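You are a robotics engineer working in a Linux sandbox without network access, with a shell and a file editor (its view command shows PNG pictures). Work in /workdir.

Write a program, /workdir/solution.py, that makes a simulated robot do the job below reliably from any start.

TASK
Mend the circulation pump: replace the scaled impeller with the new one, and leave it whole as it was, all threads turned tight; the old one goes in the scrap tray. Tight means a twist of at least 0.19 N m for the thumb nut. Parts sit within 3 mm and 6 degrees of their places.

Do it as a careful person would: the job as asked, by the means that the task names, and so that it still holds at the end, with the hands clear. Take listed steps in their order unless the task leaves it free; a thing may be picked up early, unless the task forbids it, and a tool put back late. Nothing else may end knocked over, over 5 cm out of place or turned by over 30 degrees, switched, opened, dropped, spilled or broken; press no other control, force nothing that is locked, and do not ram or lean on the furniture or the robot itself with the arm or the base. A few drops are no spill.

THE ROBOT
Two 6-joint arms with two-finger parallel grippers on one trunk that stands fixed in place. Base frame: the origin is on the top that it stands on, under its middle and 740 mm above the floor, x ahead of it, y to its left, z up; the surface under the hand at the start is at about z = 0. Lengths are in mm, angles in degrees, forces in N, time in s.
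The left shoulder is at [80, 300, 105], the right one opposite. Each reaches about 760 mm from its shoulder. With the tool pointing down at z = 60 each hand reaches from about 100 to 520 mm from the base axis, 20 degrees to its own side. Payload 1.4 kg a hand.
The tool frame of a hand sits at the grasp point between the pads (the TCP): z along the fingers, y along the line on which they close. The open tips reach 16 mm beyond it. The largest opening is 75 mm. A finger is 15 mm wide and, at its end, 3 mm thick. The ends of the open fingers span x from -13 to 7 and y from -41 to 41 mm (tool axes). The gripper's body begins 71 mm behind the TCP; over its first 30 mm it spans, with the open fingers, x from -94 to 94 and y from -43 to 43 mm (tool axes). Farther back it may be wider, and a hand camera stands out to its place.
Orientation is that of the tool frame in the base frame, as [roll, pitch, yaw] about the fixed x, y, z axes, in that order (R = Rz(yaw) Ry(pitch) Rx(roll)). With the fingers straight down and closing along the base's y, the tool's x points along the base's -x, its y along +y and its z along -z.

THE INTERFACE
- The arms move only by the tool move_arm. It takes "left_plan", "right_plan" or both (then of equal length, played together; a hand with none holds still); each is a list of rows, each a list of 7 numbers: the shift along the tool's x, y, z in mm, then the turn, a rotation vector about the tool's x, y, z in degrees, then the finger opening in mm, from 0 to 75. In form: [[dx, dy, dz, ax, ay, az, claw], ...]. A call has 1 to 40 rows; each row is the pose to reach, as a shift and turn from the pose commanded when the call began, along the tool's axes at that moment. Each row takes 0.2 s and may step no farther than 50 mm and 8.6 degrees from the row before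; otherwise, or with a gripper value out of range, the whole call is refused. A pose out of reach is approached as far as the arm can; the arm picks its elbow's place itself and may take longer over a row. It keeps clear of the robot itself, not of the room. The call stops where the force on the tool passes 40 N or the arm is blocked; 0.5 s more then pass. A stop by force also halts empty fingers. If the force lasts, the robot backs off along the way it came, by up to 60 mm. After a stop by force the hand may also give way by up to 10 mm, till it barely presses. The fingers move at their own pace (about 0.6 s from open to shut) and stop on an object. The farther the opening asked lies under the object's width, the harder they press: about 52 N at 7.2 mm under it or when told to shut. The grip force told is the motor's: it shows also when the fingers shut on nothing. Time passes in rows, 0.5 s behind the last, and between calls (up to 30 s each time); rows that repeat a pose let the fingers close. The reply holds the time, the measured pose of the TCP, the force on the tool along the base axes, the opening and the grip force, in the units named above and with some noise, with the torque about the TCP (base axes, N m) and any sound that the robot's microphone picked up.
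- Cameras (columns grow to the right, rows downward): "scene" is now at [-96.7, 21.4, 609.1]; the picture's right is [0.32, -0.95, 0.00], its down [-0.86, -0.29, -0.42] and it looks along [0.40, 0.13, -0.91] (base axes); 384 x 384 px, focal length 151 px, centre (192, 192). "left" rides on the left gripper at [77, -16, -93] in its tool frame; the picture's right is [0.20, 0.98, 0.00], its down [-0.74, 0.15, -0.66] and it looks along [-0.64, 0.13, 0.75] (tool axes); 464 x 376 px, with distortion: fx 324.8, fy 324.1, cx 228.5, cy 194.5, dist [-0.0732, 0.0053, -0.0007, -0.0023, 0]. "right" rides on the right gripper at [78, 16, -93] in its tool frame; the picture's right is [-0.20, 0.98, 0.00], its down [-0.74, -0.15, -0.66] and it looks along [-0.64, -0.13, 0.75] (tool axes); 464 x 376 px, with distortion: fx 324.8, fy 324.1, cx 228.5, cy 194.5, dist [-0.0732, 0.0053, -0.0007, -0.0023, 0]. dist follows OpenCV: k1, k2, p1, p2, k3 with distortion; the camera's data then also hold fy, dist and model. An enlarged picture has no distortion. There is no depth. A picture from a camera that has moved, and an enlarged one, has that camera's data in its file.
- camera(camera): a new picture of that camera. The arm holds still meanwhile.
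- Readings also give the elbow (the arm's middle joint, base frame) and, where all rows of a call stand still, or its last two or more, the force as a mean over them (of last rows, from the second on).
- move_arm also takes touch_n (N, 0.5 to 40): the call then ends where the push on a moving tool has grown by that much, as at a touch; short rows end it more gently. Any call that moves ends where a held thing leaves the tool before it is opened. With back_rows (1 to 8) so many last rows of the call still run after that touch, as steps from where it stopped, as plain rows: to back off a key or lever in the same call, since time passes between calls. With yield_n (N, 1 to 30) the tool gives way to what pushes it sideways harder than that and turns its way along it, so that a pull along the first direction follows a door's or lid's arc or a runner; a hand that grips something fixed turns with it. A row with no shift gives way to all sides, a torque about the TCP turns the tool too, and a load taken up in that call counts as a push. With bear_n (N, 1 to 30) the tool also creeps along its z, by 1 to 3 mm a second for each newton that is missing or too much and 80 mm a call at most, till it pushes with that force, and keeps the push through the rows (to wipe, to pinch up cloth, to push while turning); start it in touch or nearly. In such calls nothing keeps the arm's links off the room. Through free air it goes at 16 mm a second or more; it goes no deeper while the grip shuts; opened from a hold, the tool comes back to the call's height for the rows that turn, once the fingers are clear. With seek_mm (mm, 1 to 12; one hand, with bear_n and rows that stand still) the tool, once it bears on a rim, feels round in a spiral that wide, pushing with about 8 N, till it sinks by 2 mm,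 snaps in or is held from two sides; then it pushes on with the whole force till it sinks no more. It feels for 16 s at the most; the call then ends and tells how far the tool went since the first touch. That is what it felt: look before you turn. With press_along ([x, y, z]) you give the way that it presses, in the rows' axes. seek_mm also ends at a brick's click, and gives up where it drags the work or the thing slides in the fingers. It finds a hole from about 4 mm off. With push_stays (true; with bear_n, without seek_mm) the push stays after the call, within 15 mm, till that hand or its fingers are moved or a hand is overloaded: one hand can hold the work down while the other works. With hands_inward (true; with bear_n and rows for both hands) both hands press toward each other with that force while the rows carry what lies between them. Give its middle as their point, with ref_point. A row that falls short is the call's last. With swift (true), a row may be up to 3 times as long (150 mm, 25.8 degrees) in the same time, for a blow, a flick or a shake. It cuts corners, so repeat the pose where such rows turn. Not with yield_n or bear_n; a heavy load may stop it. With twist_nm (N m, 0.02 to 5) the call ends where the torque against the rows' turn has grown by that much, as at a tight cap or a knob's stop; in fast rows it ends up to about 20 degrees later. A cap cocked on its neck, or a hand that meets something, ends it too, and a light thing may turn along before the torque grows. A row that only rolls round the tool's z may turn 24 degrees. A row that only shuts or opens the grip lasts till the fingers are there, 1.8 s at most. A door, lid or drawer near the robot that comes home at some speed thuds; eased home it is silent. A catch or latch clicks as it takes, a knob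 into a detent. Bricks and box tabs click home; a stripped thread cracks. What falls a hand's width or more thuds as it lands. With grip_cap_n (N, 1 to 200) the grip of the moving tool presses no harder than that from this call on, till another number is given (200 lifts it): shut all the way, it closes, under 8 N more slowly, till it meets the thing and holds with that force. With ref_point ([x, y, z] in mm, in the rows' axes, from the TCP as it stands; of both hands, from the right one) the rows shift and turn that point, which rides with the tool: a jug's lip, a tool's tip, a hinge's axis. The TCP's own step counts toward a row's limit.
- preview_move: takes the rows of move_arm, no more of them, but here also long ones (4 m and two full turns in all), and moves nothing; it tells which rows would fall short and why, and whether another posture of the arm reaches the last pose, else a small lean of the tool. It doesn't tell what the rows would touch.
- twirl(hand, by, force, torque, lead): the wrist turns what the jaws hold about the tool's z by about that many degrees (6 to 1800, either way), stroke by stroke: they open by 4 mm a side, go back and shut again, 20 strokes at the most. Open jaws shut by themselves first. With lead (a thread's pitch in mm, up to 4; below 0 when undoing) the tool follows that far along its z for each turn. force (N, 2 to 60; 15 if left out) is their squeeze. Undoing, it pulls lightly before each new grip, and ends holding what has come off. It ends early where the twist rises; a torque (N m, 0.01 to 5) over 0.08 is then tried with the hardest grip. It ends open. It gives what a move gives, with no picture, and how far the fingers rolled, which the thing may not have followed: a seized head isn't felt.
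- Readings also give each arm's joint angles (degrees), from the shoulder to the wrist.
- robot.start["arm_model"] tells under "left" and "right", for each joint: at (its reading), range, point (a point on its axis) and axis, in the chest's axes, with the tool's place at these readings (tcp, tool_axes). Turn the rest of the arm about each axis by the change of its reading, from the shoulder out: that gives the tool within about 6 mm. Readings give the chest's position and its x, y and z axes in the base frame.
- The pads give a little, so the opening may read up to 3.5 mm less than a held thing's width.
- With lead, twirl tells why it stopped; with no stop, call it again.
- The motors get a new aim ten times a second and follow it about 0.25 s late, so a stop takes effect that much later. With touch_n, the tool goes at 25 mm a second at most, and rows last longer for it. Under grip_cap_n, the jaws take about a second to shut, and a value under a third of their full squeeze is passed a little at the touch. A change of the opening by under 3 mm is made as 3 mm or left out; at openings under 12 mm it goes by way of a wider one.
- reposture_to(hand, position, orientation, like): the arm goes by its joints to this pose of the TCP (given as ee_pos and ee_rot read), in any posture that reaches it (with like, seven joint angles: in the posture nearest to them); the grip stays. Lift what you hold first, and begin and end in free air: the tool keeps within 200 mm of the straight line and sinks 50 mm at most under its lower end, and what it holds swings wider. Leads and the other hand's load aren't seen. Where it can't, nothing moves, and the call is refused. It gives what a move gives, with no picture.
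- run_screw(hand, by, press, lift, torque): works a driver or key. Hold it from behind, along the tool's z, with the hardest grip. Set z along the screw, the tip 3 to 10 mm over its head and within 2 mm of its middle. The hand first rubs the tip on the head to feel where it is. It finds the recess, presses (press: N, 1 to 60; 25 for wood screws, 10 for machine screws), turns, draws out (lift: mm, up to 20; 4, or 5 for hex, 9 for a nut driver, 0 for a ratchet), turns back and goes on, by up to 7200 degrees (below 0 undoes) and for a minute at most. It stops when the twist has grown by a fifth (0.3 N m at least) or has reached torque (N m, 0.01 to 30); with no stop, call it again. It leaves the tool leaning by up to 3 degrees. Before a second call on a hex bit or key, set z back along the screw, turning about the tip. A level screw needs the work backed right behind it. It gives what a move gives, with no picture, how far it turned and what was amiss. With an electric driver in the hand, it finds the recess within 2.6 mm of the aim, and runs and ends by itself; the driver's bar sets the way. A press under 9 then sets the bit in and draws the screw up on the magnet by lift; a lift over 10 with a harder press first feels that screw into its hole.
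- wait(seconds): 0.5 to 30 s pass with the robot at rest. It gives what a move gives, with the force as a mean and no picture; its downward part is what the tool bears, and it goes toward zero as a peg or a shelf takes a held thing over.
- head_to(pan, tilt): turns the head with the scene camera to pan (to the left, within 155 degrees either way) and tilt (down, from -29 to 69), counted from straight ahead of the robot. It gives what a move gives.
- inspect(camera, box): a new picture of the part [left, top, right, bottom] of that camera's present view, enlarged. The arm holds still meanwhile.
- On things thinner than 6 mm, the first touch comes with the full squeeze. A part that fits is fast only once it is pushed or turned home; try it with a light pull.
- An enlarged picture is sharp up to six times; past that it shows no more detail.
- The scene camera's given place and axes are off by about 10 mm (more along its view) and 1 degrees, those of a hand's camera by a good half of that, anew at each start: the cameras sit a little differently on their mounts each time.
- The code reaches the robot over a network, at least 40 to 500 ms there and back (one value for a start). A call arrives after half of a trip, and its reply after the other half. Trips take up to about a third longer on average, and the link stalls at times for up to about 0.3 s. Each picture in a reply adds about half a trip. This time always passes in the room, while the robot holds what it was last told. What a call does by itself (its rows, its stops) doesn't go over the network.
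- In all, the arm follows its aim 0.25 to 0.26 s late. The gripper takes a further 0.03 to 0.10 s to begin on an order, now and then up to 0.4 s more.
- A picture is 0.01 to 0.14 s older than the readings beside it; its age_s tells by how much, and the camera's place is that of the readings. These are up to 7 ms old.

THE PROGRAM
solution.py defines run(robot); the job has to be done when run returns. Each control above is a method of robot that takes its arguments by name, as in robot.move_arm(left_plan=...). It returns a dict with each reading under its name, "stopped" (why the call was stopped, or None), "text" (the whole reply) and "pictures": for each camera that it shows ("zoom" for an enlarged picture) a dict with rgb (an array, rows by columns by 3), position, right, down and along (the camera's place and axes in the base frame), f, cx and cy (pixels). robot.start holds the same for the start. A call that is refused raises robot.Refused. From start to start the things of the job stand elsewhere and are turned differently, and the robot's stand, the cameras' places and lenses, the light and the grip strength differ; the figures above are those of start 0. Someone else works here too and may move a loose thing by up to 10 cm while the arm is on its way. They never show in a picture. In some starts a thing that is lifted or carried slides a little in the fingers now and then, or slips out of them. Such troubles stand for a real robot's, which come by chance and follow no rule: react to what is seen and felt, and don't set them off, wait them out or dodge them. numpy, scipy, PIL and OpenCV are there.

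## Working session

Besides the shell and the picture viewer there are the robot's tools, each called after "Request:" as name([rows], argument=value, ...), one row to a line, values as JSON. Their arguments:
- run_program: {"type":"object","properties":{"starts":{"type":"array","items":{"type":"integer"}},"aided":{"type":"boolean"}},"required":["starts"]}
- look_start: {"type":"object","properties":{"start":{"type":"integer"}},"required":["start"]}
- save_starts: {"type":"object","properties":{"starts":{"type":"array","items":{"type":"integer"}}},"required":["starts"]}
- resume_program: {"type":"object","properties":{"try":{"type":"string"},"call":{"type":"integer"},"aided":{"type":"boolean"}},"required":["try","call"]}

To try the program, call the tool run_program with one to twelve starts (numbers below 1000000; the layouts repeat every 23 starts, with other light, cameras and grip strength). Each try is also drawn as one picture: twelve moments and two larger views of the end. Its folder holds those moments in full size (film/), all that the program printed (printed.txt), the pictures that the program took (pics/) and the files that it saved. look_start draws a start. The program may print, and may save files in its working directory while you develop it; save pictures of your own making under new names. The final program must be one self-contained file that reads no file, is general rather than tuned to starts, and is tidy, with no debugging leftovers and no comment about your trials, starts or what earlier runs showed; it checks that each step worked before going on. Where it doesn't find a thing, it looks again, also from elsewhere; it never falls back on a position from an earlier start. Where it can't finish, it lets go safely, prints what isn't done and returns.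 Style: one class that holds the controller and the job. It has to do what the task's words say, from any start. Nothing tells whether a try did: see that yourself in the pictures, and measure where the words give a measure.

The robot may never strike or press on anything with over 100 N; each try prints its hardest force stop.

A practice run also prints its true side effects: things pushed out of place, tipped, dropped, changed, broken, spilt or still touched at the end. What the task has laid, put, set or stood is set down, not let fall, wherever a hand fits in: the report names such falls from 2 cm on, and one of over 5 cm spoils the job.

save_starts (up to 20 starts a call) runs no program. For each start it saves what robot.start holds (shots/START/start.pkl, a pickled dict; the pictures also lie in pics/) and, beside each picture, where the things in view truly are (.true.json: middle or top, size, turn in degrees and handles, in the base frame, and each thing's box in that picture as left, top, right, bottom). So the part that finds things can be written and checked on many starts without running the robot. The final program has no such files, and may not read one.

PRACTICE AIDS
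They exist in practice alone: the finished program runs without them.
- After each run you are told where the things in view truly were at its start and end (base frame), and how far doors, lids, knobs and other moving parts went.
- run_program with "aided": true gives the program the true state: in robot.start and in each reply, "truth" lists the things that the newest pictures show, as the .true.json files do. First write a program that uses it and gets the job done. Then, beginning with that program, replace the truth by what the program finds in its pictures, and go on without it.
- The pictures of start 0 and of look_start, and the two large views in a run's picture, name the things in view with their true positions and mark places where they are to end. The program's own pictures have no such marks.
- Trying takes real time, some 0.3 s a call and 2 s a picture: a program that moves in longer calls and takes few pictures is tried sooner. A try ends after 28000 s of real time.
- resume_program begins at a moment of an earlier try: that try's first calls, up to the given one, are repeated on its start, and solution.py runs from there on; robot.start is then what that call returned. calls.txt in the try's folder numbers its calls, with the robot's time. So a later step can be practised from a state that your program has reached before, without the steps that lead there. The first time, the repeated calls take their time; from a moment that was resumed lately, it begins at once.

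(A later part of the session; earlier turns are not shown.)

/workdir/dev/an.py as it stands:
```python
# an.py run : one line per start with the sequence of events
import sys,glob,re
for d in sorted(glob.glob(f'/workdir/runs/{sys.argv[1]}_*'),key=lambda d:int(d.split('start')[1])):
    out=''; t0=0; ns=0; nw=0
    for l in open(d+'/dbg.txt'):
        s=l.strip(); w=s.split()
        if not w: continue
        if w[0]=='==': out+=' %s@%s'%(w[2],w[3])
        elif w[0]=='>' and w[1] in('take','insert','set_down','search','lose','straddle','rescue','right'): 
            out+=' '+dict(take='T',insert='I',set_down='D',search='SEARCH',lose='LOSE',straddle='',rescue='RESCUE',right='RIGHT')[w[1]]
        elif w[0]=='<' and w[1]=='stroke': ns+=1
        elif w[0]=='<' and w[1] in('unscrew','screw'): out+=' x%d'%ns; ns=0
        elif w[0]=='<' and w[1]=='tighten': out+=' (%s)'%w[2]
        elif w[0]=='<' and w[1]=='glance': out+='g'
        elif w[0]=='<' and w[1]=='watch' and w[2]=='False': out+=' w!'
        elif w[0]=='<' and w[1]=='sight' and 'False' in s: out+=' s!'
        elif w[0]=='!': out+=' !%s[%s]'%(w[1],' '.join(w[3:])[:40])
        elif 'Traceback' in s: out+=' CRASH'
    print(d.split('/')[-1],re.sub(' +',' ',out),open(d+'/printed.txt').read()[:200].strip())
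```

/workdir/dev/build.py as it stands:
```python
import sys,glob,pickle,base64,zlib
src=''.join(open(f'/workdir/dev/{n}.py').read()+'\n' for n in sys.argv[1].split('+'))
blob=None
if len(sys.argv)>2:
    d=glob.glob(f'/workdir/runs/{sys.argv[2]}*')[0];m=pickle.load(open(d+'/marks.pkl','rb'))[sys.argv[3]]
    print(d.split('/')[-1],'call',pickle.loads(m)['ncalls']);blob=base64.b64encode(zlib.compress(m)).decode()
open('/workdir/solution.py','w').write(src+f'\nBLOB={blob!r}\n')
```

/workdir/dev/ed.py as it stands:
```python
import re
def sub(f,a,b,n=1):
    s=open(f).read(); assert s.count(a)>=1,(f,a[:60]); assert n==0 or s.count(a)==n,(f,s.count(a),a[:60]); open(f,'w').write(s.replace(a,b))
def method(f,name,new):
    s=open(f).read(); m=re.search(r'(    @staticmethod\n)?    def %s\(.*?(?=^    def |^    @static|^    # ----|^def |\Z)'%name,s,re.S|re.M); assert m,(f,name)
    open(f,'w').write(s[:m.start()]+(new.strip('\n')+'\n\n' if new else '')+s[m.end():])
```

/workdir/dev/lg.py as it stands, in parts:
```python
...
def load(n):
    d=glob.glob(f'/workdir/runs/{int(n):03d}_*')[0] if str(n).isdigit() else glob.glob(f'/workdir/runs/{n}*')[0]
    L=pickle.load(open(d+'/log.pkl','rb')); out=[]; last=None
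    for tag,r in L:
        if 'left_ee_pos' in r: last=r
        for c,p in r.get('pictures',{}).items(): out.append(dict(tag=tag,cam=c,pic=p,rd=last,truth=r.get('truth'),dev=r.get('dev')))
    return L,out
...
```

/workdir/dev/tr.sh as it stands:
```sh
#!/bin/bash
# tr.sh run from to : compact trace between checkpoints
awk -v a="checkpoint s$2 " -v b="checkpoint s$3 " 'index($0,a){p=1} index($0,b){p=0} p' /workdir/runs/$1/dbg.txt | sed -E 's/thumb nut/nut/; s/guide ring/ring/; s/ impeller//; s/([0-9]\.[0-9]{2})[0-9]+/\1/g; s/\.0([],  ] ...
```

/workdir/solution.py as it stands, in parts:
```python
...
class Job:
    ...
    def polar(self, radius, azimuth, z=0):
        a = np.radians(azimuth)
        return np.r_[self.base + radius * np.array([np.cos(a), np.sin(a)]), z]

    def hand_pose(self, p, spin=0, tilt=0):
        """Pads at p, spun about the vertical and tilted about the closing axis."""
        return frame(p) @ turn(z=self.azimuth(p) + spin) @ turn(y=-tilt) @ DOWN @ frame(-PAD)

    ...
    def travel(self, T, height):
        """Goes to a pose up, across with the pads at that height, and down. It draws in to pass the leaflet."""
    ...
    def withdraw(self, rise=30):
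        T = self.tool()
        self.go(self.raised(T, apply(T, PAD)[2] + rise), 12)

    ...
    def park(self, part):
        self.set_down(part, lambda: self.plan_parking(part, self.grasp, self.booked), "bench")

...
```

```bash
cd /workdir/dev; export OMP_NUM_THREADS=1; grep -n "settle(" p*.py; (python t5.py 0 12 > /tmp/a.txt 2>&1 &  python t5.py 12 23 > /tmp/b.txt 2>&1; wait); cat /tmp/a.txt /tmp/b.txt | cut -c1-260
```

```text
p1.py:344:    def settle(self, T, within=0.6, limit=8.0):
p6.py:57:                self.settle(up(rise) @ planned @ hold, 2.5, 20)
p6.py:58:            if self.settle(planned @ hold) or norm(vec_of(inv(self.tool()) @ planned @ hold)[:3]) > 4:
p6.py:122:        self.settle(up(7) @ T, 1.5)
p6.py:159:        self.settle(aim(entry + 6, 0, 5), 1.2)
p6.py:187:            self.settle(aim(entry + (5 if look else 18 if part is self.ring else 10)), 0.4)
p6.py:194:                self.settle(aim(entry + 3, *shift), 0.4)
 0 r248  (0, -115, 115) (0, -115, 115) |thu s   0 t 0 > r225 s   0 t 0 |thu s   0 t 0 > r420 s   0 t 0 |cov s -30 t 6 > r270 s -60 t 6 |gui s   0 t 0 > r435 s   0 t 0 |old s   0 t 0 > r385 s   0 t 0
       |new r380 s   0 t 0 > s  -0 t 0 |gui r435 s   0 t 0 > s   0 t 0 |cov r270 s -60 t 0 > s -30 t 0 |thu r225 s   0 t 0 > s   0 t 0 |thu r420 s   0 t 0 > s -45 t 0 1s
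 1 r360  (6, -115, 115) (0, -115, 115) |thu s   0 t12 > r270 s   0 t12 |thu s   0 t 6 > r270 s  -0 t 6 |cov s   0 t12 > r270 s -30 t12 |gui s   0 t 6 > r255 s   0 t 6 |old s   0 t 6 > r398 s   0 t 6
       |new r444 s  -0 t 6 > s   0 t 6 |gui r255 s   0 t 6 > s   0 t 6 |cov r270 s -30 t 6 > s   0 t 6 |thu r270 s   0 t 6 > s  15 t 6 |thu r270 s   0 t 6 > s   0 t 6 2s
 2 r305  (0, -115, 115) (0, -115, 115) |thu s   0 t 6 > r255 s   0 t 6 |thu s   0 t 6 > r435 s  30 t 6 |cov s   0 t 6 > r225 s -30 t 6 |gui s   0 t 0 > r435 s  30 t 0 |old s   0 t 0 > r394 s   0 t 0
       |new r374 s   0 t 0 > s  -0 t 0 |gui r435 s   0 t 0 > s -30 t 0 |cov r225 s -30 t 6 > s  -0 t 6 |thu r255 s   0 t 0 > s  15 t 0 |thu r435 s   0 t 0 > s -45 t 0 2s
 3 r333  (0, -115, 115) (6, -110, 110) |thu s   0 t 0 > r315 s   0 t 0 |thu s   0 t12 > r375 s   0 t12 |cov s  45 t12 > r270 s   0 t12 |gui s -15 t 0 > r225 s   0 t 0 |old s   0 t 6 > r309 s   0 t 6
       |new r438 s   0 t 6 > s   0 t 6 |gui r225 s   0 t 0 > s -15 t 0 |cov r270 s  75 t 0 > s 120 t 0 |thu r315 s   0 t 0 > s   0 t 0 |thu r375 s   0 t12 > s  45 t12 2s
 4 r234  (0, -115, 115) (0, -115, 115) |thu s   0 t 0 > r300 s   0 t 0 |thu s   0 t 0 > r360 s   0 t 0 |cov s -30 t 6 > r375 s   0 t 6 |gui s   0 t 0 > r375 s  30 t 0 |old s   0 t 0 > r263 s   0 t 0
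       |new r406 s   0 t 0 > s   0 t 0 |gui r375 s  15 t 0 > s -15 t 0 |cov r375 s -15 t 0 > s -45 t 0 |thu r300 s   0 t 0 > s   0 t 0 |thu r360 s   0 t 0 > s -45 t 0 2s
 5 r295  (0, -115, 115) (0, -115, 115) |thu s  -0 t 0 > r210 s   0 t 0 |thu s  -0 t 6 > r345 s   0 t 6 |cov s -45 t12 > r270 s  -0 t12 |gui s  -0 t 0 > r390 s  60 t 0 |old s  -0 t 0 > r336 s   0 t 0
       |new r426 s   0 t 0 > s   0 t 0 |gui r390 s  15 t 6 > s -45 t 6 |cov r270 s -30 t 0 > s -75 t 0 |thu r210 s   0 t 0 > s   0 t 0 |thu r345 s   0 t 6 > s -60 t 6 2s
 6 r394  (6, -115, 115) (6, -90, 90) |thu s   0 t12 > r255 s   0 t12 |thu s   0 t12 > r210 s   0 t12 |cov s   0 t18 > r255 s   0 t18 |gui s   0 t 6 > r300 s   0 t 6 |old s   0 t12 > r347 s   0 t12
       |new r426 s   0 t12 > s   0 t12 |gui r300 s   0 t 6 > s   0 t 6 |cov r255 s   0 t12 > s   0 t12 |thu r255 s   0 t12 > s   0 t12 |thu r210 s   0 t12 > s -15 t12 3s
 7 r225  (0, -115, 115) (0, -115, 115) |thu s   0 t 0 > r300 s   0 t 0 |thu s   0 t 0 > r345 s   0 t 0 |cov s  30 t 6 > r300 s  30 t 6 |gui s   0 t 0 > r390 s   0 t 0 |old s   0 t 0 > r281 s   0 t 0
       |new r213 s   0 t 0 > s   0 t 0 |gui r390 s   0 t 0 > s   0 t 0 |cov r300 s  30 t 0 > s  30 t 0 |thu r300 s   0 t 0 > s  45 t 0 |thu r345 s   0 t 0 > s   0 t 0 2s
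 8 r255  (0, -115, 115) (0, -115, 115) |thu s   0 t 0 > r315 s   0 t 0 |thu s   0 t 6 > r435 s  60 t 6 |cov s -45 t 6 > r240 s   0 t 6 |gui s   0 t 0 > r390 s   0 t 0 |old s   0 t 0 > r319 s   0 t 0
       |new r414 s   0 t 0 > s   0 t 0 |gui r390 s   0 t 0 > s   0 t 0 |cov r240 s   0 t 0 > s -45 t 0 |thu r315 s  -0 t 0 > s   0 t 0 |thu r435 s   0 t 0 > s -60 t 0 2s
 9 r285  (0, -115, 115) (0, -115, 115) |thu s   0 t 6 > r360 s   0 t 6 |thu s   0 t 0 > r405 s   0 t 0 |cov s  30 t 6 > r300 s   0 t 6 |gui s   0 t 0 > r390 s   0 t 0 |old s   0 t 0 > r562 s   0 t28
       |new r221 s   0 t 0 > s   0 t 0 |gui r390 s   0 t 0 > s   0 t 0 |cov r300 s  15 t 0 > s  45 t 0 |thu r360 s   0 t 0 > s  60 t 0 |thu r405 s   0 t 0 > s   0 t 0 2s
10 r285  (0, -115, 115) (0, -115, 115) |thu s   0 t 0 > r210 s  -0 t 0 |thu s   0 t 6 > r210 s   0 t 6 |cov s -30 t 6 > r300 s -60 t 6 |gui s   0 t 0 > r360 s   0 t 0 |old s   0 t 0 > r307 s   0 t 0
       |new r444 s   0 t 6 > s  -0 t 6 |gui r360 s   0 t 0 > s   0 t 0 |cov r300 s -75 t 0 > s -45 t 0 |thu r210 s   0 t 0 > s   0 t 0 |thu r210 s   0 t 6 > s -60 t 6 2s
11 r388  (12, -80, 80) (0, -115, 115) |thu s   0 t12 > r255 s   0 t12 |thu s   0 t 6 > r210 s   0 t 6 |cov s  15 t12 > r300 s  30 t12 |gui s   0 t 6 > r315 s   0 t 6 |old s   0 t12 > r368 s   0 t12
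       |new r441 s   0 t12 > s   0 t12 |gui r315 s  -0 t 6 > s  -0 t 6 |cov r300 s  30 t12 > s  15 t12 |thu r255 s  -0 t12 > s  30 t12 |thu r210 s   0 t 6 > s   0 t 6 3s
12 r305  (0, -115, 115) (0, -115, 115) |thu s   0 t 6 > r255 s   0 t 6 |thu s   0 t 0 > r225 s   0 t 0 |cov s   0 t 6 > r315 s   0 t 6 |gui s   0 t 0 > r405 s   0 t 0 |old s   0 t 0 > r380 s   0 t 0
       |new r480 s   0 t12 > s   0 t12 |gui r405 s   0 t 0 > s  -0 t 0 |cov r315 s  30 t 6 > s  30 t 6 |thu r255 s   0 t 6 > s  30 t 6 |thu r225 s  -0 t 0 > s  -0 t 0 2s
13 r370  (0, -115, 115) (6, -115, 115) |thu s   0 t 6 > r300 s   0 t 6 |thu s   0 t12 > r240 s  -0 t12 |cov s -15 t12 > r240 s  60 t12 |gui s   0 t 6 > r225 s   0 t 6 |old s   0 t 6 > r368 s   0 t 6
       |new r421 s   0 t 6 > s   0 t 6 |gui r225 s   0 t 6 > s   0 t 6 |cov r240 s  60 t12 > s -15 t12 |thu r300 s   0 t 6 > s   0 t 6 |thu r240 s   0 t12 > s -15 t12 2s
14 r312  (0, -115, 115) (6, -115, 115) |thu s   0 t 0 > r240 s  -0 t 0 |thu s   0 t12 > r255 s   0 t12 |cov s  60 t12 > r375 s  30 t12 |gui s   0 t 0 > r210 s   0 t 0 |old s   0 t 6 > r366 s   0 t 6
       |new r568 s   0 t30 > RELAY |gui r210 s   0 t 0 > s   0 t 0 |cov r375 s  60 t 0 > s  90 t 0 |thu r240 s   0 t 0 > s   0 t 0 |thu r255 s   0 t12 > s  60 t12 2s
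15 r344  (0, -115, 115) (0, -115, 115) |thu s   0 t 6 > r300 s   0 t 6 |thu s   0 t 6 > r210 s   0 t 6 |cov s   0 t12 > r345 s  90 t12 |gui s   0 t 6 > r300 s   0 t 6 |old s   0 t 6 > r539 s   0 t22
       |new r214 s   0 t 0 > s  75 t 0 |gui r300 s   0 t 6 > s   0 t 6 |cov r345 s  90 t 6 > s   0 t 6 |thu r300 s   0 t 6 > s  15 t 6 |thu r210 s   0 t 6 > s   0 t 6 2s
16 r189  (0, -115, 115) (0, -115, 115) |thu s   0 t 0 > r405 s  -0 t 0 |thu s   0 t 0 > r315 s  60 t 0 |cov s   0 t 6 > r390 s  30 t 6 |gui s   0 t 0 > r255 s  60 t 0 |old s   0 t 0 > r222 s   0 t 0
       |new r327 s   0 t 0 > s   0 t 0 |gui r255 s  15 t 6 > s -45 t 6 |cov r390 s   0 t 0 > s -30 t 0 |thu r405 s   0 t 0 > s   0 t 0 |thu r315 s  60 t 0 > s -45 t 0 2s
17 r198  (0, -115, 115) (0, -115, 115) |thu s  -0 t 0 > r345 s  30 t 0 |thu s   0 t 0 > r375 s   0 t 0 |cov s -15 t 6 > r315 s   0 t 6 |gui s   0 t 0 > r210 s   0 t 0 |old s   0 t 0 > r337 s   0 t 0
       |new r389 s  -0 t 0 > s   0 t 0 |gui r210 s   0 t 0 > s   0 t 0 |cov r315 s -15 t 0 > s -30 t 0 |thu r345 s -15 t 0 > s  -0 t 0 |thu r375 s   0 t 0 > s -45 t 0 2s
18 r322  (0, -115, 115) (6, -115, 115) |thu s   0 t 0 > r225 s   0 t 0 |thu s   0 t12 > r315 s   0 t12 |cov s -45 t12 > r225 s   0 t12 |gui s   0 t 0 > r225 s -30 t 0 |old s   0 t 6 > r360 s  -0 t 6
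       |new r392 s   0 t 0 > s  30 t 0 |gui r225 s -15 t 0 > s  15 t 0 |cov r225 s   0 t 6 > s -45 t 6 |thu r225 s   0 t 0 > s   0 t 0 |thu r315 s   0 t 6 > s   0 t 6 2s
19 r289  (0, -115, 115) (0, -115, 115) |thu s   0 t 0 > r375 s   0 t 0 |thu s   0 t 6 > r330 s   0 t 6 |cov s -30 t 6 > r285 s  90 t 6 |gui s   0 t 0 > r420 s  30 t 0 |old s   0 t 0 > r300 s   0 t 0
       |new r448 s   0 t 6 > s   0 t 6 |gui r420 s  30 t 0 > s   0 t 0 |cov r285 s  60 t 0 > s -60 t 0 |thu r375 s   0 t 0 > s  -0 t 0 |thu r330 s  15 t 0 > s -75 t 0 2s
20 r394  (0, -115, 115) (18, -65, 65) |thu s   0 t 6 > r225 s   0 t 6 |thu s   0 t18 > r285 s   0 t18 |cov s -45 t18 > r240 s   0 t18 |gui s   0 t 6 > r240 s   0 t 6 |old s   0 t12 > r368 s   0 t12
       |new r399 s   0 t12 > s   0 t12 |gui r240 s   0 t 6 > s   0 t 6 |cov r240 s   0 t12 > s -45 t12 |thu r225 s   0 t 0 > s  75 t 0 |thu r285 s   0 t18 > s -30 t18 5s
21 r353  (0, -115, 115) (6, -115, 115) |thu s   0 t 6 > r300 s   0 t 6 |thu s   0 t12 > r240 s  -0 t12 |cov s -15 t12 > r210 s   0 t12 |gui s   0 t 6 > r300 s   0 t 6 |old s   0 t 6 > r367 s   0 t 6
       |new r423 s  -0 t 6 > s  -0 t 6 |gui r300 s   0 t 6 > s   0 t 6 |cov r210 s   0 t 6 > s -15 t 6 |thu r300 s  -0 t 6 > s  -0 t 6 |thu r240 s   0 t 6 > s -30 t 6 2s
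22 r315  (0, -115, 115) (6, -115, 115) |thu s   0 t 0 > r225 s   0 t 0 |thu s  -0 t12 > r210 s  -0 t12 |cov s -60 t12 > r300 s -30 t12 |gui s   0 t 0 > r270 s  -0 t 0 |old s   0 t 6 > r372 s  -0 t 6
       |new r504 s   0 t18 > RELAY |gui r270 s   0 t 0 > s   0 t 0 |cov r300 s -75 t 0 > s-105 t 0 |thu r225 s   0 t 0 > s   0 t 0 |thu r210 s   0 t12 > s -60 t12 2s
```

```bash
cd /workdir/dev; python - <<'E'
from ed import *
method('p7.py','stand_clear','''
    def empty_hand(self):
        for _ in range(3):
            if self.held is not None:
                self.park(self.held)

    def stand_clear(self):
        self.withdraw()
        self.travel(self.hand_pose(self.polar(240, 60, 160)), 160)
''')
method('p7.py','work','''
    def work(self):
        """Runs the job's steps until one fails, then puts down what is held and takes the hand out of the way."""
        steps = list(self.steps())
        for series in (steps, [("putting down what is held", self.empty_hand)], [("standing clear", self.stand_clear)]):
            for k, (_, step) in enumerate(series):
                try:
                    step()
                except (RuntimeError, self.robot.Refused) as trouble:
                    print(f"Stopped: {trouble}. Not done: {', '.join(name for name, _ in series[k:])}.")
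                    break
''')
E
python build.py p1+p2+p3+p4+p5+p6+p7+dbg+e11 && python -c "import ast;ast.parse(open('/workdir/solution.py').read())"
```

```text
(no output)
```

Request:
run_program(starts=[3,5,13,15,17,21], aided=true)

```text
start 3: the program ran to its end; ended at 938 s after 737 calls; force stops 0; side effects: none; picture: runs/020_start3/film.png
truly, at the start (base frame, mm): pump motor middle [387.0, 246.0, 57.0], turned 167.0 degrees; new impeller middle [478.0, 432.0, 18.0], turned -135.0 degrees; pump cover middle [389.0, 251.0, 105.0], turned 167.0 degrees; thumb nut middle [455.0, 236.0, 109.0], turned 167.0 degrees; thumb nut middle [322.0, 267.0, 109.0], turned 167.0 degrees; scrap top [192.0, 21.0, 4.0], turned -137.0 degrees; scrap tray middle [192.0, 21.0, 13.0], turned -137.0 degrees; leaflet middle [555.0, 11.0, 133.0], turned -135.0 degrees
truly, at the end (base frame, mm): pump motor middle [387.0, 246.0, 57.0], turned 167.0 degrees; pump cover middle [388.0, 251.0, 105.0], turned 167.0 degrees; thumb nut middle [455.0, 236.0, 109.0], turned 60.0 degrees; thumb nut middle [322.0, 266.0, 109.0], turned 56.0 degrees; scaled impeller middle [194.0, 24.0, 18.0], turned 111.0 degrees; scrap top [192.0, 21.0, 4.0], turned -137.0 degrees; scrap tray middle [192.0, 21.0, 13.0], turned -137.0 degrees; leaflet middle [555.0, 11.0, 133.0], turned -135.0 degrees; parts tray middle [584.0, 412.0, 6.0], turned -135.0 degrees

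start 5: the program ran to its end; ended at 1068 s after 730 calls; force stops 0; side effects: none; picture: runs/020_start5/film.png
truly, at the start (base frame, mm): pump motor middle [331.0, 176.0, 57.0], turned -166.0 degrees; new impeller middle [468.0, 423.0, 18.0], turned -134.0 degrees; pump cover middle [330.0, 181.0, 105.0], turned -166.0 degrees; thumb nut middle [396.0, 197.0, 109.0], turned -166.0 degrees; thumb nut middle [264.0, 164.0, 109.0], turned -166.0 degrees; scrap top [166.0, -19.0, 4.0], turned -131.0 degrees; parts tray middle [575.0, 402.0, 6.0], turned -134.0 degrees; leaflet middle [520.0, -25.0, 133.0], turned -135.0 degrees; scrap tray middle [166.0, -19.0, 13.0], turned -131.0 degrees
truly, at the end (base frame, mm): pump motor middle [331.0, 175.0, 57.0], turned -165.0 degrees; pump cover middle [330.0, 180.0, 105.0], turned -165.0 degrees; thumb nut middle [395.0, 197.0, 109.0], turned 55.0 degrees; thumb nut middle [264.0, 163.0, 109.0], turned 94.0 degrees; scaled impeller middle [163.0, -18.0, 18.0], turned 147.0 degrees; scrap top [166.0, -19.0, 4.0], turned -131.0 degrees; leaflet middle [520.0, -25.0, 133.0], turned -135.0 degrees; scrap tray middle [166.0, -19.0, 13.0], turned -131.0 degrees; parts tray middle [575.0, 402.0, 6.0], turned -134.0 degrees

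start 13: the program ran to its end; ended at 108 s after 87 calls; force stops 0; side effects: none; picture: runs/020_start13/film.png
truly, at the start (base frame, mm): pump motor middle [410.0, 163.0, 57.0], turned -120.0 degrees; new impeller middle [477.0, 357.0, 18.0], turned -135.0 degrees; pump cover middle [405.0, 165.0, 105.0], turned -120.0 degrees; thumb nut middle [439.0, 224.0, 109.0], turned -120.0 degrees; thumb nut middle [371.0, 107.0, 109.0], turned -120.0 degrees; scrap top [197.0, -42.0, 4.0], turned -140.0 degrees; parts tray middle [583.0, 336.0, 6.0], turned -135.0 degrees; scrap tray middle [197.0, -42.0, 13.0], turned -140.0 degrees; leaflet middle [555.0, -60.0, 133.0], turned -135.0 degrees
truly, at the end (base frame, mm): pump motor middle [410.0, 163.0, 57.0], turned -120.0 degrees; new impeller middle [477.0, 357.0, 18.0], turned -135.0 degrees; pump cover middle [405.0, 165.0, 105.0], turned -120.0 degrees; thumb nut middle [439.0, 224.0, 109.0], turned -120.0 degrees; thumb nut middle [371.0, 107.0, 109.0], turned -120.0 degrees; scrap top [197.0, -42.0, 4.0], turned -140.0 degrees; parts tray middle [583.0, 336.0, 6.0], turned -135.0 degrees; scrap tray middle [197.0, -42.0, 13.0], turned -140.0 degrees; leaflet middle [555.0, -60.0, 133.0], turned -135.0 degrees
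Stopped: the fingers didn't get round a thumb nut. Not done: taking off a thumb nut, taking off a thumb nut, taking off the cover, taking off the guide ring, scrapping the old impeller, fitting the new impeller, fitting the guide ring, fitting the cover, tightening a thumb nut, tightening a thumb nut, checking the scrap tray.

start 15: the program ran to its end; ended at 997 s after 738 calls; force stops 0; side effects: none; picture: runs/020_start15/film.png
truly, at the start (base frame, mm): pump motor middle [332.0, 82.0, 57.0], turned -121.0 degrees; new impeller middle [273.0, 318.0, 18.0], turned -87.0 degrees; pump cover middle [328.0, 84.0, 105.0], turned -121.0 degrees; thumb nut middle [363.0, 142.0, 109.0], turned -121.0 degrees; thumb nut middle [293.0, 26.0, 109.0], turned -121.0 degrees; scrap top [370.0, -191.0, 4.0], turned -86.0 degrees; parts tray middle [360.0, 382.0, 6.0], turned -87.0 degrees; scrap tray middle [370.0, -191.0, 13.0], turned -86.0 degrees; leaflet middle [635.0, 50.0, 133.0], turned -90.0 degrees
truly, at the end (base frame, mm): pump motor middle [332.0, 83.0, 57.0], turned -120.0 degrees; pump cover middle [327.0, 85.0, 105.0], turned -120.0 degrees; thumb nut middle [361.0, 144.0, 109.0], turned 152.0 degrees; thumb nut middle [293.0, 27.0, 109.0], turned -168.0 degrees; scaled impeller middle [344.0, -173.0, 18.0], turned -150.0 degrees; scrap top [370.0, -191.0, 4.0], turned -86.0 degrees; scrap tray middle [370.0, -191.0, 13.0], turned -86.0 degrees; parts tray middle [360.0, 382.0, 6.0], turned -87.0 degrees; leaflet middle [635.0, 50.0, 133.0], turned -90.0 degrees

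start 17: the program ran to its end; ended at 1015 s after 754 calls; force stops 0; side effects: none; picture: runs/020_start17/film.png
truly, at the start (base frame, mm): pump motor middle [263.0, 301.0, 57.0], turned -113.0 degrees; new impeller middle [438.0, 392.0, 18.0], turned -133.0 degrees; pump cover middle [258.0, 303.0, 105.0], turned -113.0 degrees; thumb nut middle [231.0, 240.0, 109.0], turned -113.0 degrees; scrap top [187.0, -12.0, 4.0], turned -143.0 degrees; parts tray middle [545.0, 373.0, 6.0], turned -133.0 degrees; leaflet middle [520.0, -25.0, 133.0], turned -135.0 degrees; scrap tray middle [187.0, -12.0, 13.0], turned -143.0 degrees
truly, at the end (base frame, mm): pump motor middle [261.0, 302.0, 57.0], turned -114.0 degrees; pump cover middle [257.0, 305.0, 105.0], turned -114.0 degrees; thumb nut middle [284.0, 366.0, 109.0], turned 82.0 degrees; thumb nut middle [229.0, 242.0, 109.0], turned 140.0 degrees; scaled impeller middle [186.0, -11.0, 18.0], turned 177.0 degrees; scrap top [187.0, -12.0, 4.0], turned -143.0 degrees; leaflet middle [520.0, -25.0, 133.0], turned -135.0 degrees; scrap tray middle [187.0, -12.0, 13.0], turned -143.0 degrees; parts tray middle [545.0, 373.0, 6.0], turned -133.0 degrees

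start 21: the program ran to its end; ended at 1079 s after 724 calls; force stops 0; side effects: none; picture: runs/020_start21/film.png
truly, at the start (base frame, mm): pump motor middle [390.0, 160.0, 57.0], turned -126.0 degrees; new impeller middle [476.0, 376.0, 18.0], turned -116.0 degrees; pump cover middle [386.0, 163.0, 105.0], turned -126.0 degrees; thumb nut middle [427.0, 218.0, 109.0], turned -126.0 degrees; thumb nut middle [346.0, 109.0, 109.0], turned -126.0 degrees; scrap top [244.0, -18.0, 4.0], turned -165.0 degrees; parts tray middle [583.0, 390.0, 6.0], turned -116.0 degrees; scrap tray middle [244.0, -18.0, 13.0], turned -165.0 degrees; leaflet middle [590.0, -25.0, 133.0], turned -135.0 degrees
truly, at the end (base frame, mm): pump motor middle [389.0, 161.0, 57.0], turned -126.0 degrees; pump cover middle [385.0, 164.0, 105.0], turned -126.0 degrees; thumb nut middle [426.0, 218.0, 109.0], turned 70.0 degrees; thumb nut middle [345.0, 109.0, 109.0], turned 105.0 degrees; scaled impeller middle [241.0, -13.0, 18.0], turned -166.0 degrees; scrap top [244.0, -18.0, 4.0], turned -165.0 degrees; scrap tray middle [244.0, -18.0, 13.0], turned -165.0 degrees; leaflet middle [590.0, -25.0, 133.0], turned -135.0 degrees
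```

```bash
cd /workdir/dev; python an.py 020; ./tr.sh 020_start13 1 2 | cut -c1-200 | head -80
```

```text
020_start3  s0@0gg s1@27 x11 T D s2@121 x12 T D s3@219 T D s4@252 T D s5@283 Tg Dg s6@334 T I s7@396 T I s8@458 T I s9@502 T I !601[stopped in row 10 (left hand): the torqu] (True) x10 s10@616 T I !717[stopped in row 9 (left hand): the torque] (True) x10 s11@732g 
020_start5  s0@0gg s1@29 x11 T D s2@123 x11 T D s3@211 T D s4@246 T D s5@278 Tg Dg s6@319 T I s7@379 T I s8@423 T I s9@484 T I !584[stopped in row 10 (left hand): the torqu] (True) x10 s10@599 T I !709[stopped in row 11 (left hand): the torqu] (True) x10 s11@725g 
020_start13  s0@0 !3[None ['left hand out of reach, approache] !4[None ['left hand out of reach, approache] !13[None ['left hand out of reach, approache]g !15[None ['left hand out of reach, approache] !18[None ['left hand out of reach, approache] !19[None ['left hand out of reach, approache] !20[None ['left hand out of reach, approache] !22[None ['left hand out of reach, approache] !23[None ['left hand out of reach, approache] !24[None ['left hand out of reach, approache] !25[None ['left hand out of reach, approache] !27[None ['left hand out of reach, approache] !29[None ['left hand out of reach, approache] !30[None ['left hand out of reach, approache] !32[None ['left hand out of reach, approache] !33[None ['left hand out of reach, approache] !34[None ['left hand out of reach, approache] !35[None ['left hand out of reach, approache] !37[None ['left hand out of reach, approache] !39[None ['left hand out of reach, approache]g SEARCH !41[None ['left hand out of reach, approache]g !43[None ['left hand out of reach, approache]g !45[None ['left hand out of reach, approache]g !47[None ['left hand out of reach, approache]g !49[None ['left hand out of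 reach, approache]g !51[None ['left hand out of reach, approache]g !53[None ['left hand out of reach, approache] !54[None ['left hand out of reach, approache] !55[None ['left hand out of reach, approache] !56[None ['left hand out of reach, approache]g !58[None ['left hand out of reach, approache]g !60[None ['left hand out of reach, approache]g s1@61 !64[None ['left hand out of reach, approache] !71[None ['left hand out of reach, approache] !76[None ['left hand out of reach, approache] !81[None ['left hand out of reach, approache] !86[None ['left hand out of reach, approache] !87[None ['left hand out of reach, approache] Stopped: the fingers didn't get round a thumb nut. Not done: taking off a thumb nut, taking off a thumb nut, taking off the cover, taking off the guide ring, scrapping the old impeller, fitting the ne
020_start15  s0@0gg s1@29 x11 T D s2@120 x11 T D s3@210 T D s4@244 T D s5@275 Tg Dg s6@320 T I s7@386 T I s8@433 T I s9@480 T I !581[stopped in row 11 (left hand): the torqu] (False) !595[stopped in row 3 (left hand): the torque] (True) x11 s10@611 T I !713[stopped in row 10 (left hand): the torqu] (True) x10 s11@730g 
020_start17  s0@0gg s1@27 x11 T D s2@122 x11 T D s3@214 T D s4@247 T D s5@278 Tg Dg s6@321 T I s7@416 T I s8@457 T I s9@510 T I !615[stopped in row 11 (left hand): the torqu] (True) x10 s10@631 T I !733[stopped in row 11 (left hand): the torqu] (True) x10 s11@749g 
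020_start21  s0@0gg s1@29 x11 T D s2@123 x11 T D s3@213 T D s4@249 T D s5@280 Tg Dg s6@328 T I s7@391 T I s8@433 T I s9@485 T I !583[stopped in row 10 (left hand): the torqu] (True) x10 s10@599 T I !702[stopped in row 11 (left hand): the torqu] (True) x10 s11@717g 
== checkpoint s1 61 82.7
> unscrew nut/pump 20 call 63 t 82.7
 > straddle nut/pump call 63 t 82.7
 < plan_strokes nut/pump (0,-115,115) r342 az-17 z154 s-8 t4 w75 F[-1.7,-0.4,-3.6]  [439,224,109] t0 y-120 err [-30.8 -5.3 0. ] rise 0.0
 ! 64 84.8 None ['left hand out of reach,approached as far as the arm can row 1 (row 1: joint 4 at its end (1 is at the shoulder); short by 8 mm and 2 degrees)']
 fit 65 pump27 0.75 [ 1.7 -0.1 -0.9 -0.1 -0. 0.2]
 < sight nut/pump True r343 az-16 z153.6 s-10 t4 w39.9 F[-1.9,1.1,-3.1]  [439,224,109] t0 y-120 err [-30. -3.8 -0.9] rise 0.0
 < plan_strokes nut/pump (0,-115,115) r341 az-13 z110.6 s-20 t4 w39.9 F[2.7,-0.8,0.2]  [439,224,109] t0 y-120 err [-30. -3.8 -0.9] rise 0.0
 ! 71 92.2 None ['left hand out of reach,approached as far as the arm can row 1 (row 1: joint 4 at its end (1 is at the shoulder); short by 8 mm and 1 degrees)']
 fit 72 pump27 0.81 [-1.8 0.9 0.2 0. -0.1 -0.2]
 < sight nut/pump True r345 az-13 z118.6 s-20 t2 w39.9 F[-5.6,1.9,-6.9]  [439,224,109] t0 y-120 err [-31.5 -5.1 -0.7] rise 0.0
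 < plan_strokes nut/pump (0,-115,115) r339 az-13 z111.5 s-20 t4 w39.9 F[-3.1,0.8,-3.1]  [439,224,109] t0 y-120 err [-31.5 -5.1 -0.7] rise 0.0
 ! 76 97.2 None ['left hand out of reach,approached as far as the arm can row 1 (row 1: joint 4 at its end (1 is at the shoulder); short by 10 mm and 1 degrees)']
 fit 77 pump27 0.81 [-1. -0.6 0.4 -0. -0.1 -0.2]
 < sight nut/pump True r344 az-13 z119.1 s-20 t2 w39.9 F[1,-0.8,-1.6]  [439,224,109] t0 y-120 err [-31.2 -6.3 -0.3] rise 0.0
 < plan_strokes nut/pump (0,-115,115) r342 az-13 z111.2 s-20 t4 w39.9 F[2.1,0.5,-0.7]  [439,224,109] t0 y-120 err [-31.2 -6.3 -0.3] rise 0.0
 ! 81 102.2 None ['left hand out of reach,approached as far as the arm can row 1 (row 1: joint 4 at its end (1 is at the shoulder); short by 9 mm and 1 degrees)']
 fit 82 pump27 0.79 [ 0.4 0.4 -0.1 -0.1 -0.1 0.1]
 < sight nut/pump True r346 az-13 z118.2 s-20 t2 w39.9 F[-1.9,1.6,-3.7]  [439,224,109] t0 y-120 err [-31.5 -5.7 -0.3] rise 0.0
 ! 86 107 None ['left hand out of reach,approached as far as the arm can row 1 (row 1: joint 4 at its end (1 is at the shoulder); short by 5 mm and 1 degrees)']
 ! 87 107.8 None ['left hand out of reach,approached as far as the arm can row 1 (row 1: joint 4 at its end (1 is at the shoulder); short by 14 mm and 1 degrees)']
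```

```bash
cd /workdir/dev; ./tr.sh 020_start13 0 1 | cut -c1-230 | head -70; python - <<'E'
import pickle,numpy as np
np.set_printoptions(suppress=True,precision=2,linewidth=170)
for s in (13,15):
    L=pickle.load(open(f'/workdir/runs/020_start{s}/log.pkl','rb'))
    st=L[0][1]
    print(s,{k:v for k,v in st.items() if k not in('pictures','truth','arm_model')})
    print(st['arm_model']['left'])
    for tag,r in L[1:8]:
        print(tag, r.get('left_joint angles'), r.get('left_ee_pos'), r.get('left_ee_rot'))
E
```

```text
== checkpoint s0 0 0.0
> survey call 0 t 0.0
 > find_pump call 0 t 0.0
 ! 3 6.3 None ['left hand out of reach,approached as far as the arm can row 1 (row 1: joint 4 at its end (1 is at the shoulder); short by 4 mm and 1 degrees)']
 ! 4 7.1 None ['left hand out of reach,approached as far as the arm can row 1 (row 1: joint 4 at its end (1 is at the shoulder); short by 12 mm and 3 degrees)']
 scan [(0.4,[402,182],60),(0.25,[40,256],68)]
 ! 13 17.6 None ['left hand out of reach,approached as far as the arm can row 19 (row 19: joint 4 at its end (1 is at the shoulder); short by 23 mm and 4 degrees)']
 < glance 30 r362 az-18 z184.6 s3 t15 w75 F[-3.2,0.6,-4.3] 
 scan [(0.26,[418,154],56),(0.14,[412,230],72),(0.12,[468,146],80)]
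 fit 14 pump27 0.78 [-1.5 1.2 9.7 -6.8 -3. 2.6]
 < find_pump r362 az-18 z184.6 s3 t15 w75 F[-3.2,0.6,-4.3] 
 > calibrate call 14 t 17.6
 ! 15 19.4 None ['left hand out of reach,approached as far as the arm can row 1 (row 1: joint 4 at its end (1 is at the shoulder); short by 9 mm and 3 degrees)']
 fit 16 pump27 0.62 [-1.9 0.3 -0.5 -6.1 -2.7 0.2]
 ! 18 23.1 None ['left hand out of reach,approached as far as the arm can row 1 (row 1: joint 4 at its end (1 is at the shoulder); short by 8 mm and 2 degrees)']
 ! 19 23.9 None ['left hand out of reach,approached as far as the arm can row 1 (row 1: joint 4 at its end (1 is at the shoulder); short by 15 mm and 3 degrees)']
 ! 20 24.7 None ['left hand out of reach,approached as far as the arm can row 1 (row 1: joint 4 at its end (1 is at the shoulder); short by 17 mm and 2 degrees)']
 fit 21 pump27 0.79 [ 0.6 -0. 0.6 -1.4 -0.1 0.3]
 ! 22 26.1 None ['left hand out of reach,approached as far as the arm can row 1 (row 1: joint 4 at its end (1 is at the shoulder); short by 9 mm and 0 degrees)']
 ! 23 27.1 None ['left hand out of reach,approached as far as the arm can row 2 (row 2: joint 4 at its end (1 is at the shoulder); short by 4 mm and 8 degrees)']
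 ! 24 28.2 None ['left hand out of reach,approached as far as the arm can row 2 (row 2: joint 4 at its end (1 is at the shoulder); short by 4 mm and 8 degrees)']
 ! 25 29.2 None ['left hand out of reach,approached as far as the arm can row 2 (row 2: joint 4 at its end (1 is at the shoulder); short by 4 mm and 7 degrees)']
 fit 26 pump27 0.82 [ 1.2 0.9 0. -0.5 0.1 -0.1]
 ! 27 30.6 None ['left hand out of reach,approached as far as the arm can row 1 (row 1: joint 4 at its end (1 is at the shoulder); short by 8 mm and 0 degrees)']
 fit 28 pump27 0.82 [ 0.8 0.8 -0.3 -0.3 0. -0. ]
 ! 29 32.1 None ['left hand out of reach,approached as far as the arm can row 1 (row 1: joint 4 at its end (1 is at the shoulder); short by 8 mm and 0 degrees)']
 ! 30 34.2 None ['left hand out of reach,approached as far as the arm can row 7 (row 7: joint 4,6 at its end (1 is at the shoulder); short by 2 mm and 7 degrees)']
 fit 31 pump27 0.74 [-0.9 1. -0.1 -0.3 -0.2 -0.3]
 ! 32 41.1 None ['left hand out of reach,approached as far as the arm can row 28 (row 28: joint 4 at its end (1 is at the shoulder); short by 9 mm and 7 degrees)']
 ! 33 42.1 None ['left hand out of reach,approached as far as the arm can row 2 (row 2: joint 4 at its end (1 is at the shoulder); short by 5 mm and 7 degrees)']
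 ! 34 43.2 None ['left hand out of reach,approached as far as the arm can row 2 (row 2: joint 4 at its end (1 is at the shoulder); short by 7 mm and 7 degrees)']
 ! 35 44.2 None ['left hand out of reach,approached as far as the arm can row 1 (row 1: joint 4 at its end (1 is at the shoulder); short by 5 mm and 4 degrees)']
 fit 36 pump27 0.76 [-2.8 1.4 -0.2 -0.2 0.2 -0.2]
 ! 37 45.7 None ['left hand out of reach,approached as far as the arm can row 1 (row 1: joint 4 at its end (1 is at the shoulder); short by 6 mm and 0 degrees)']
 fit 38 pump27 0.75 [-1.8 0.6 -0.2 -0.2 0.1 -0.1]
 < calibrate r384 az-22 z148.8 s-94 t2 w75 F[-6.2,3,-5.3] 
 fit 38 pump27 0.85 [ 31.8 -11.1 3. 0.8 0.2 1.6]
 scan [(0.86,[158,-42],40),(0.25,[124,-4],42),(0.25,[192,-80],40),(0.24,[118,-74],38)]
 scan [(0.65,[552,326],44),(0.26,[472,406],44),(0.23,[650,474],134),(0.22,[468,246],44)]
 scan [(0.53,[520,-68],-136),(0.45,[442,-144],-136),(0.41,[136,574],-106),(0.38,[176,692],-112)]
 scan [(0.67,[450,352],44),(0.56,[468,190],44),(0.41,[504,196],44),(0.36,[370,142],44)]
 ! 39 66.7 None ['left hand out of reach,approached as far as the arm can row 1 (row 1: joint 4 at its end (1 is at the shoulder); short by 9 mm and 0 degrees)']
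 < glance r384 az-22 z149.8 s-94 t3 w75 F[-0.5,-0.5,-2.7] 
 scan [(0,[390,292],44),(0,[404,292],44),(0,[418,292],44),(0,[432,292],44)]
 > search new/bench call 40 t 66.7
 ! 41 67.8 None ['left hand out of reach,approached as far as the arm can row 1 (row 1: joint 4 at its end (1 is at the shoulder); short by 8 mm and 0 degrees)']
 < glance 70 r384 az-22 z149.9 s-94 t3 w75 F[-0.3,1.2,-2.5] 
 scan [(0.4,[418,164],44),(0.31,[426,176],44),(0.27,[348,200],44),(0.27,[396,156],44)]
 ! 43 68.9 None ['left hand out of reach,approached as far as the arm can row 1 (row 1: joint 4 at its end (1 is at the shoulder); short by 8 mm and 0 degrees)']
 < glance r382 az-22 z153.5 s-94 t3 w75 F[1.9,-0.3,-0.3] 
 scan [(0.37,[426,174],44),(0.35,[418,162],44),(0.27,[418,188],44),(0.26,[402,156],44)]
 fit 44 imp 0.44 [ 3.1 16.6 -0.3 -0.1 -0.1 -0. ]
 fit 44 imp 0.44 [ 2.9 16.6 -1.4 -1.2 -0.1 0. ]
 fit 44 imp 0.29 [-1.6 -4.7 -0. 0. 0. 0. ]
 fit 44 imp 0.38 [ 2.2 -3.8 5.9 4.1 4.8 -0. ]
 fit 44 imp 0.44 [-0.8 1.1 0.1 -0.1 -0.1 -0. ]
 fit 44 imp 0.44 [-0.8 1.4 1.3 -0.8 -1.8 0. ]
 ! 45 70.3 None ['left hand out of reach,approached as far as the arm can row 1 (row 1: joint 4 at its end (1 is at the shoulder); short by 4 mm and 0 degrees)']
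 < glance r382 az-22 z153.3 s-94 t3 w75 F[-3.6,2.6,-4.8] 
 scan [(0.37,[426,174],44),(0.35,[418,162],44),(0.27,[418,188],44),(0.26,[400,156],44)]
 fit 46 imp 0.40 [ 2.8 16.3 -0.2 -0.2 -0.1 0. ]
 fit 46 imp 0.41 [ 4.4 13.9 1. -4.7 10.5 0. ]
 fit 46 imp 0.25 [ 0.2 -3.6 0.4 0.1 0.1 -0. ]
 fit 46 imp 0.35 [ 3.5 -2.5 10.1 3.6 3.5 -0. ]
 fit 46 imp 0.40 [-1. 0.7 0.1 -0.1 -0.1 -0. ]
 fit 46 imp 0.39 [-0.6 1.9 4.7 -3. 0.7 0. ]
 ! 47 71.6 None ['left hand out of reach,approached as far as the arm can row 1 (row 1: joint 4 at its end (1 is at the shoulder); short by 4 mm and 0 degrees)']
 < glance 170 r382 az-22 z154.8 s-94 t3 w75 F[-2.9,1.7,-5.4] 
 scan [(0.37,[428,178],44),(0.37,[418,162],44),(0.32,[348,200],44),(0.28,[420,142],44)]
 ! 49 73 None ['left hand out of reach,approached as far as the arm can row 2 (row 2: joint 4 at its end (1 is at the shoulder); short by 4 mm and 4 degrees)']
13 {'stopped': None, 't': 0.0, 'left_ee_pos': [397.5, 296.5, 108.5], 'left_ee_rot': [-179.8, -0.8, 180.0], 'left_force': [-0.4, -1.1, 0.4], 'left_moment': [0.01, -0.01, 0.0], 'left_gripper_width': 75.0, 'left_gripper_force': 0.0, 'left_joint angles': [0.4, 25.2, 0.0, 77.5, 78.0, 89.8, 0.4], 'left_elbow': [193.0, 299.1, 343.8], 'right_ee_pos': [297.2, -243.4, 126.4], 'right_ee_rot': [179.9, -1.0, -179.9], 'right_force': [-1.0, -0.4, 0.6], 'right_moment': [0.0, 0.0, -0.04], 'right_gripper_width': 75.0, 'right_gripper_force': 0.1, 'right_joint angles': [11.2, 4.1, 0.0, 100.3, 76.7, 89.7, 11.1], 'right_elbow': [97.9, -291.9, 368.3], 'chest position': [0.1, 0.1, 105.0], 'chest axes': [[1.0, 0.0, 0.0], [0.0, 1.0, 0.0], [0.0, 0.0, 1.0]], 'head pan, tilt': [20.6, 55.6], 'n': 0}
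{'at': [0.41, 25.24, 0.01, 77.55, 77.97, 89.77, 0.36], 'range': [[-148.0, 173.0], [-88.0, 118.0], [0.0, 0.0], [2.0, 175.0], [-88.0, 88.0], [2.0, 178.0], [-118.0, 118.0]], 'point': [[60.0, 300.0, -40.9], [80.0, 299.8, 0.0], [80.0, 299.8, 0.0], [192.6, 299.0, 238.8], [444.8, 297.2, 243.1], [483.3, 297.0, 168.6], [443.3, 297.1, 133.8]], 'axis': [[0.0, 0.0, -1.0], [0.0072, 1.0, 0.0], [0.0, 0.0, 0.0], [0.0072, 1.0, 0.0], [0.0072, 1.0, 0.0], [0.9999, -0.0072, -0.0132], [0.0132, 0.004, 0.9999]], 'slides': [False, False, False, False, False, False, False], 'tcp': [397.6, 296.6, 3.4], 'tool_axes': [[-0.9999, 0.0009, 0.0132], [0.0008, 1.0, -0.004], [-0.0132, -0.004, -0.9999]]}
('move_arm', {'left_plan': [338.22823348477294, 242.3994011491592, -57.62690680883826, 0.47113639804781904, -0.7859860511936435, -89.9967460617227, 75.0]}) [-89.8, 3.4, 0.0, 90.9, 83.8, 90.0, -0.3] [60.4, 548.5, 168.4] [-180.0, 1.9, -90.5]
('move_arm', {'left_plan': [7.893681793934434, 0.12383362511162233, -1.8501331222865929, -0.007362786063261521, 1.6154398565708536, -0.42512210658690547, 75.0]}) [-90.1, 3.1, 0.0, 91.2, 83.9, 90.1, 0.1] [59.4, 547.0, 168.6] [179.9, 1.8, -89.8]
('move_arm', {'left_plan': [6.638199127393136, -0.5469193693981893, -1.5800165614648733, 0.08766459980226964, 1.529849422565968, 0.1713217312213986, 75.0]}) [-89.9, 2.9, 0.0, 91.5, 83.8, 90.2, 0.2] [59.6, 545.7, 168.2] [179.8, 1.7, -89.9]
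('move_arm', {'left_plan': [12.011774350014548, -0.8608781052822536, -4.00068068376558, 0.37271767770186776, 3.1446790274063963, 0.19047512893795002, 75.0]}) [-89.9, 2.9, 0.0, 91.9, 83.8, 90.2, 0.2] [59.8, 544.2, 167.0] [179.8, 1.4, -89.9]
('camera', {'camera': 'scene'}) None None None
('inspect', {'camera': 'scene', 'box': [36, 108, 132, 204]}) None None None
('inspect', {'camera': 'scene', 'box': [132, 108, 228, 204]}) None None None
15 {'stopped': None, 't': 0.0, 'left_ee_pos': [398.0, 296.0, 108.9], 'left_ee_rot': [-179.7, -0.7, 179.9], 'left_force': [-1.2, -0.1, 0.3], 'left_moment': [0.01, -0.03, -0.02], 'left_gripper_width': 74.9, 'left_gripper_force': 0.1, 'left_joint angles': [0.5, 25.2, 0.0, 77.4, 78.0, 89.7, 0.4], 'left_elbow': [193.0, 299.1, 344.0], 'right_ee_pos': [397.4, -297.0, 124.7], 'right_ee_rot': [179.8, -0.7, 179.9], 'right_force': [0.0, 0.9, -0.3], 'right_moment': [-0.03, 0.01, 0.03], 'right_gripper_width': 74.9, 'right_gripper_force': 0.1, 'right_joint angles': [0.4, 25.3, 0.0, 73.7, 81.6, 89.8, 0.4], 'right_elbow': [192.9, -299.1, 343.7], 'chest position': [-0.0, -0.3, 105.1], 'chest axes': [[1.0, 0.0, 0.0], [0.0, 1.0, 0.0], [0.0, 0.0, 1.0]], 'head pan, tilt': [9.8, 54.1], 'n': 0}
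{'at': [0.45, 25.24, 0.01, 77.42, 78.01, 89.65, 0.35], 'range': [[-148.0, 173.0], [-88.0, 118.0], [0.0, 0.0], [2.0, 175.0], [-88.0, 88.0], [2.0, 178.0], [-118.0, 118.0]], 'point': [[60.0, 300.0, -40.9], [80.0, 299.8, 0.0], [80.0, 299.8, 0.0], [192.6, 298.9, 238.8], [444.8, 296.9, 243.7], [483.4, 296.7, 169.2], [443.5, 296.8, 134.4]], 'axis': [[0.0, 0.0, -1.0], [0.0079, 1.0, 0.0], [0.0, 0.0, 0.0], [0.0079, 1.0, 0.0], [0.0079, 1.0, 0.0], [0.9999, -0.0079, -0.0117], [0.0117, 0.0059, 0.9999]], 'slides': [False, False, False, False, False, False, False], 'tcp': [398.0, 296.1, 3.9], 'tool_axes': [[-0.9999, 0.0018, 0.0117], [0.0017, 1.0, -0.006], [-0.0117, -0.0059, -0.9999]]}
('move_arm', {'left_plan': [339.14674367314205, 241.8072281104898, -58.225082321049996, 0.3148914514767844, -0.7853070015009131, -90.09672976114679, 75.0]}) [-90.1, 3.2, 0.0, 91.1, 85.8, 90.0, -0.4] [59.3, 539.2, 169.5] [180.0, -0.1, -90.3]
('camera', {'camera': 'scene'}) None None None
('inspect', {'camera': 'scene', 'box': [0, 110, 96, 206]}) None None None
('inspect', {'camera': 'scene', 'box': [96, 110, 192, 206]}) None None None
('inspect', {'camera': 'scene', 'box': [192, 110, 288, 206]}) None None None
('inspect', {'camera': 'scene', 'box': [288, 110, 384, 206]}) None None None
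('inspect', {'camera': 'scene', 'box': [0, 206, 96, 302]}) None None None
```

```bash
cd /workdir/dev; cat ck.py; python - <<'E'
import pickle,numpy as np,glob,re,sys
np.set_printoptions(suppress=True,precision=1,linewidth=200)
from types import SimpleNamespace
for d in sorted(glob.glob('/workdir/runs/01[6-9]_*')+glob.glob('/workdir/runs/020_*')):
    try:
        L=pickle.load(open(d+'/log.pkl','rb')); m=pickle.load(open(d+'/marks.pkl','rb'))
    except Exception as e: print(d,e); continue
    k=sorted(m)[-1]
    off=pickle.loads(m[k])['offsets']
    Q=np.array([r['left_joint angles'] for _,r in L if 'left_joint angles' in r])[:,[0,1,3,4,5,6]]
    oor=[k for _,r in L for k in r if 'out of reach' in k]
    print(d.split('/')[-1],'off',off,'max',Q.max(0)[3:],'min',Q.min(0)[[2,4,5]],len(oor),oor[0][-90:] if oor else '')
E
```

```text
from sv import *
def ck(run,name):
    st=pickle.loads(pickle.load(open(f'/workdir/runs/{run}/marks.pkl','rb'))[name]); j=job(int(run.split('start')[1])%23); j.__dict__.update(st)
    for p in j.parts: p.shape=next(s for s in (NUT,RING,COVER,IMPELLER) if s[0][4]==p.shape[0][4]); p.blur=3.5
    return j
def desc(j,T): return 'r%3.0f az%.0f s%4.0f t%2.0f'%(j.radius(apply(T,PAD)),j.azimuth(apply(T,PAD)),wrap(yaw_of(T)-j.azimuth(apply(T,PAD))),slope_of(T@DOWN))
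016_start0 off [-0.  -0.6  0.8  1.3  1.5 -1.5] max [85.5 90.  95.8] min [ 73.3  87.4 -97.8] 0 
016_start14 off [ 0.  -0.2  0.1 -0.3  1.1 -1.9] max [86.  90.  98.9] min [ 28.9  87.8 -97.6] 0 
016_start16 off [-0.  -0.2  0.7  0.3  1.4  0. ] max [86.3 90.4 91.1] min [ 80.5  87.  -95.7] 0 
016_start17 off [ 0.  -0.7  1.1  2.2  0.5 -0.8] max [86.2 90.  93.2] min [ 71.6  88.5 -94.5] 0 
016_start20 off [-0.  -0.3  0.1 -3.2 -0.6  1.4] max [86.  95.3 98.3] min [  55.9   83.4 -107.7] 0 
016_start4 off [-0.  -0.3  0.  -0.1 -0.9  0.2] max [85.6 91.  93.6] min [ 66.2  89.7 -97.7] 0 
016_start7 off [-0.  -0.6  0.6 -0.3  2.  -2. ] max [85.9 89.9 94.1] min [ 49.1  87.7 -95.4] 0 
016_start9 off [-0.  -0.5  1.   1.4 -0.2 -2. ] max [85.7 91.4 96.5] min [ 75.9  89.8 -97.3] 0 
017_start0 off [ 0.  -0.7  0.8  1.3  1.5 -1.5] max [ 85.5  90.9 108. ] min [  70.    82.7 -104.2] 0 
017_start14 off [ 0.  -0.4  0.2 -0.4  1.2 -1.8] max [ 86.1 116.6 113.6] min [  27.    82.6 -109.2] 9 left hand out of reach, approached as far as the arm can
017_start16 off [-0.  -0.4  0.8  0.4  1.4  0.1] max [ 85.8  90.6 104.4] min [  74.    82.6 -103.8] 0 
017_start20 off [ 0.  -0.3  0.  -3.4 -0.7  1.5] max [ 87.6 112.4 109.1] min [  39.6   68.6 -109.8] 0 
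017_start7 off [-0.  -0.6  0.5 -0.3  2.  -2.1] max [ 87.2  96.  107.8] min [  73.5   75.1 -104. ] 0 
017_start9 off [ 0.  -0.5  1.   1.4 -0.2 -2.1] max [ 86.   93.2 109.6] min [  24.3   89.4 -105.2] 0 Traceback (most recent call last):
  File "<stdin>", line 8, in <module>
IndexError: list index out of range
```

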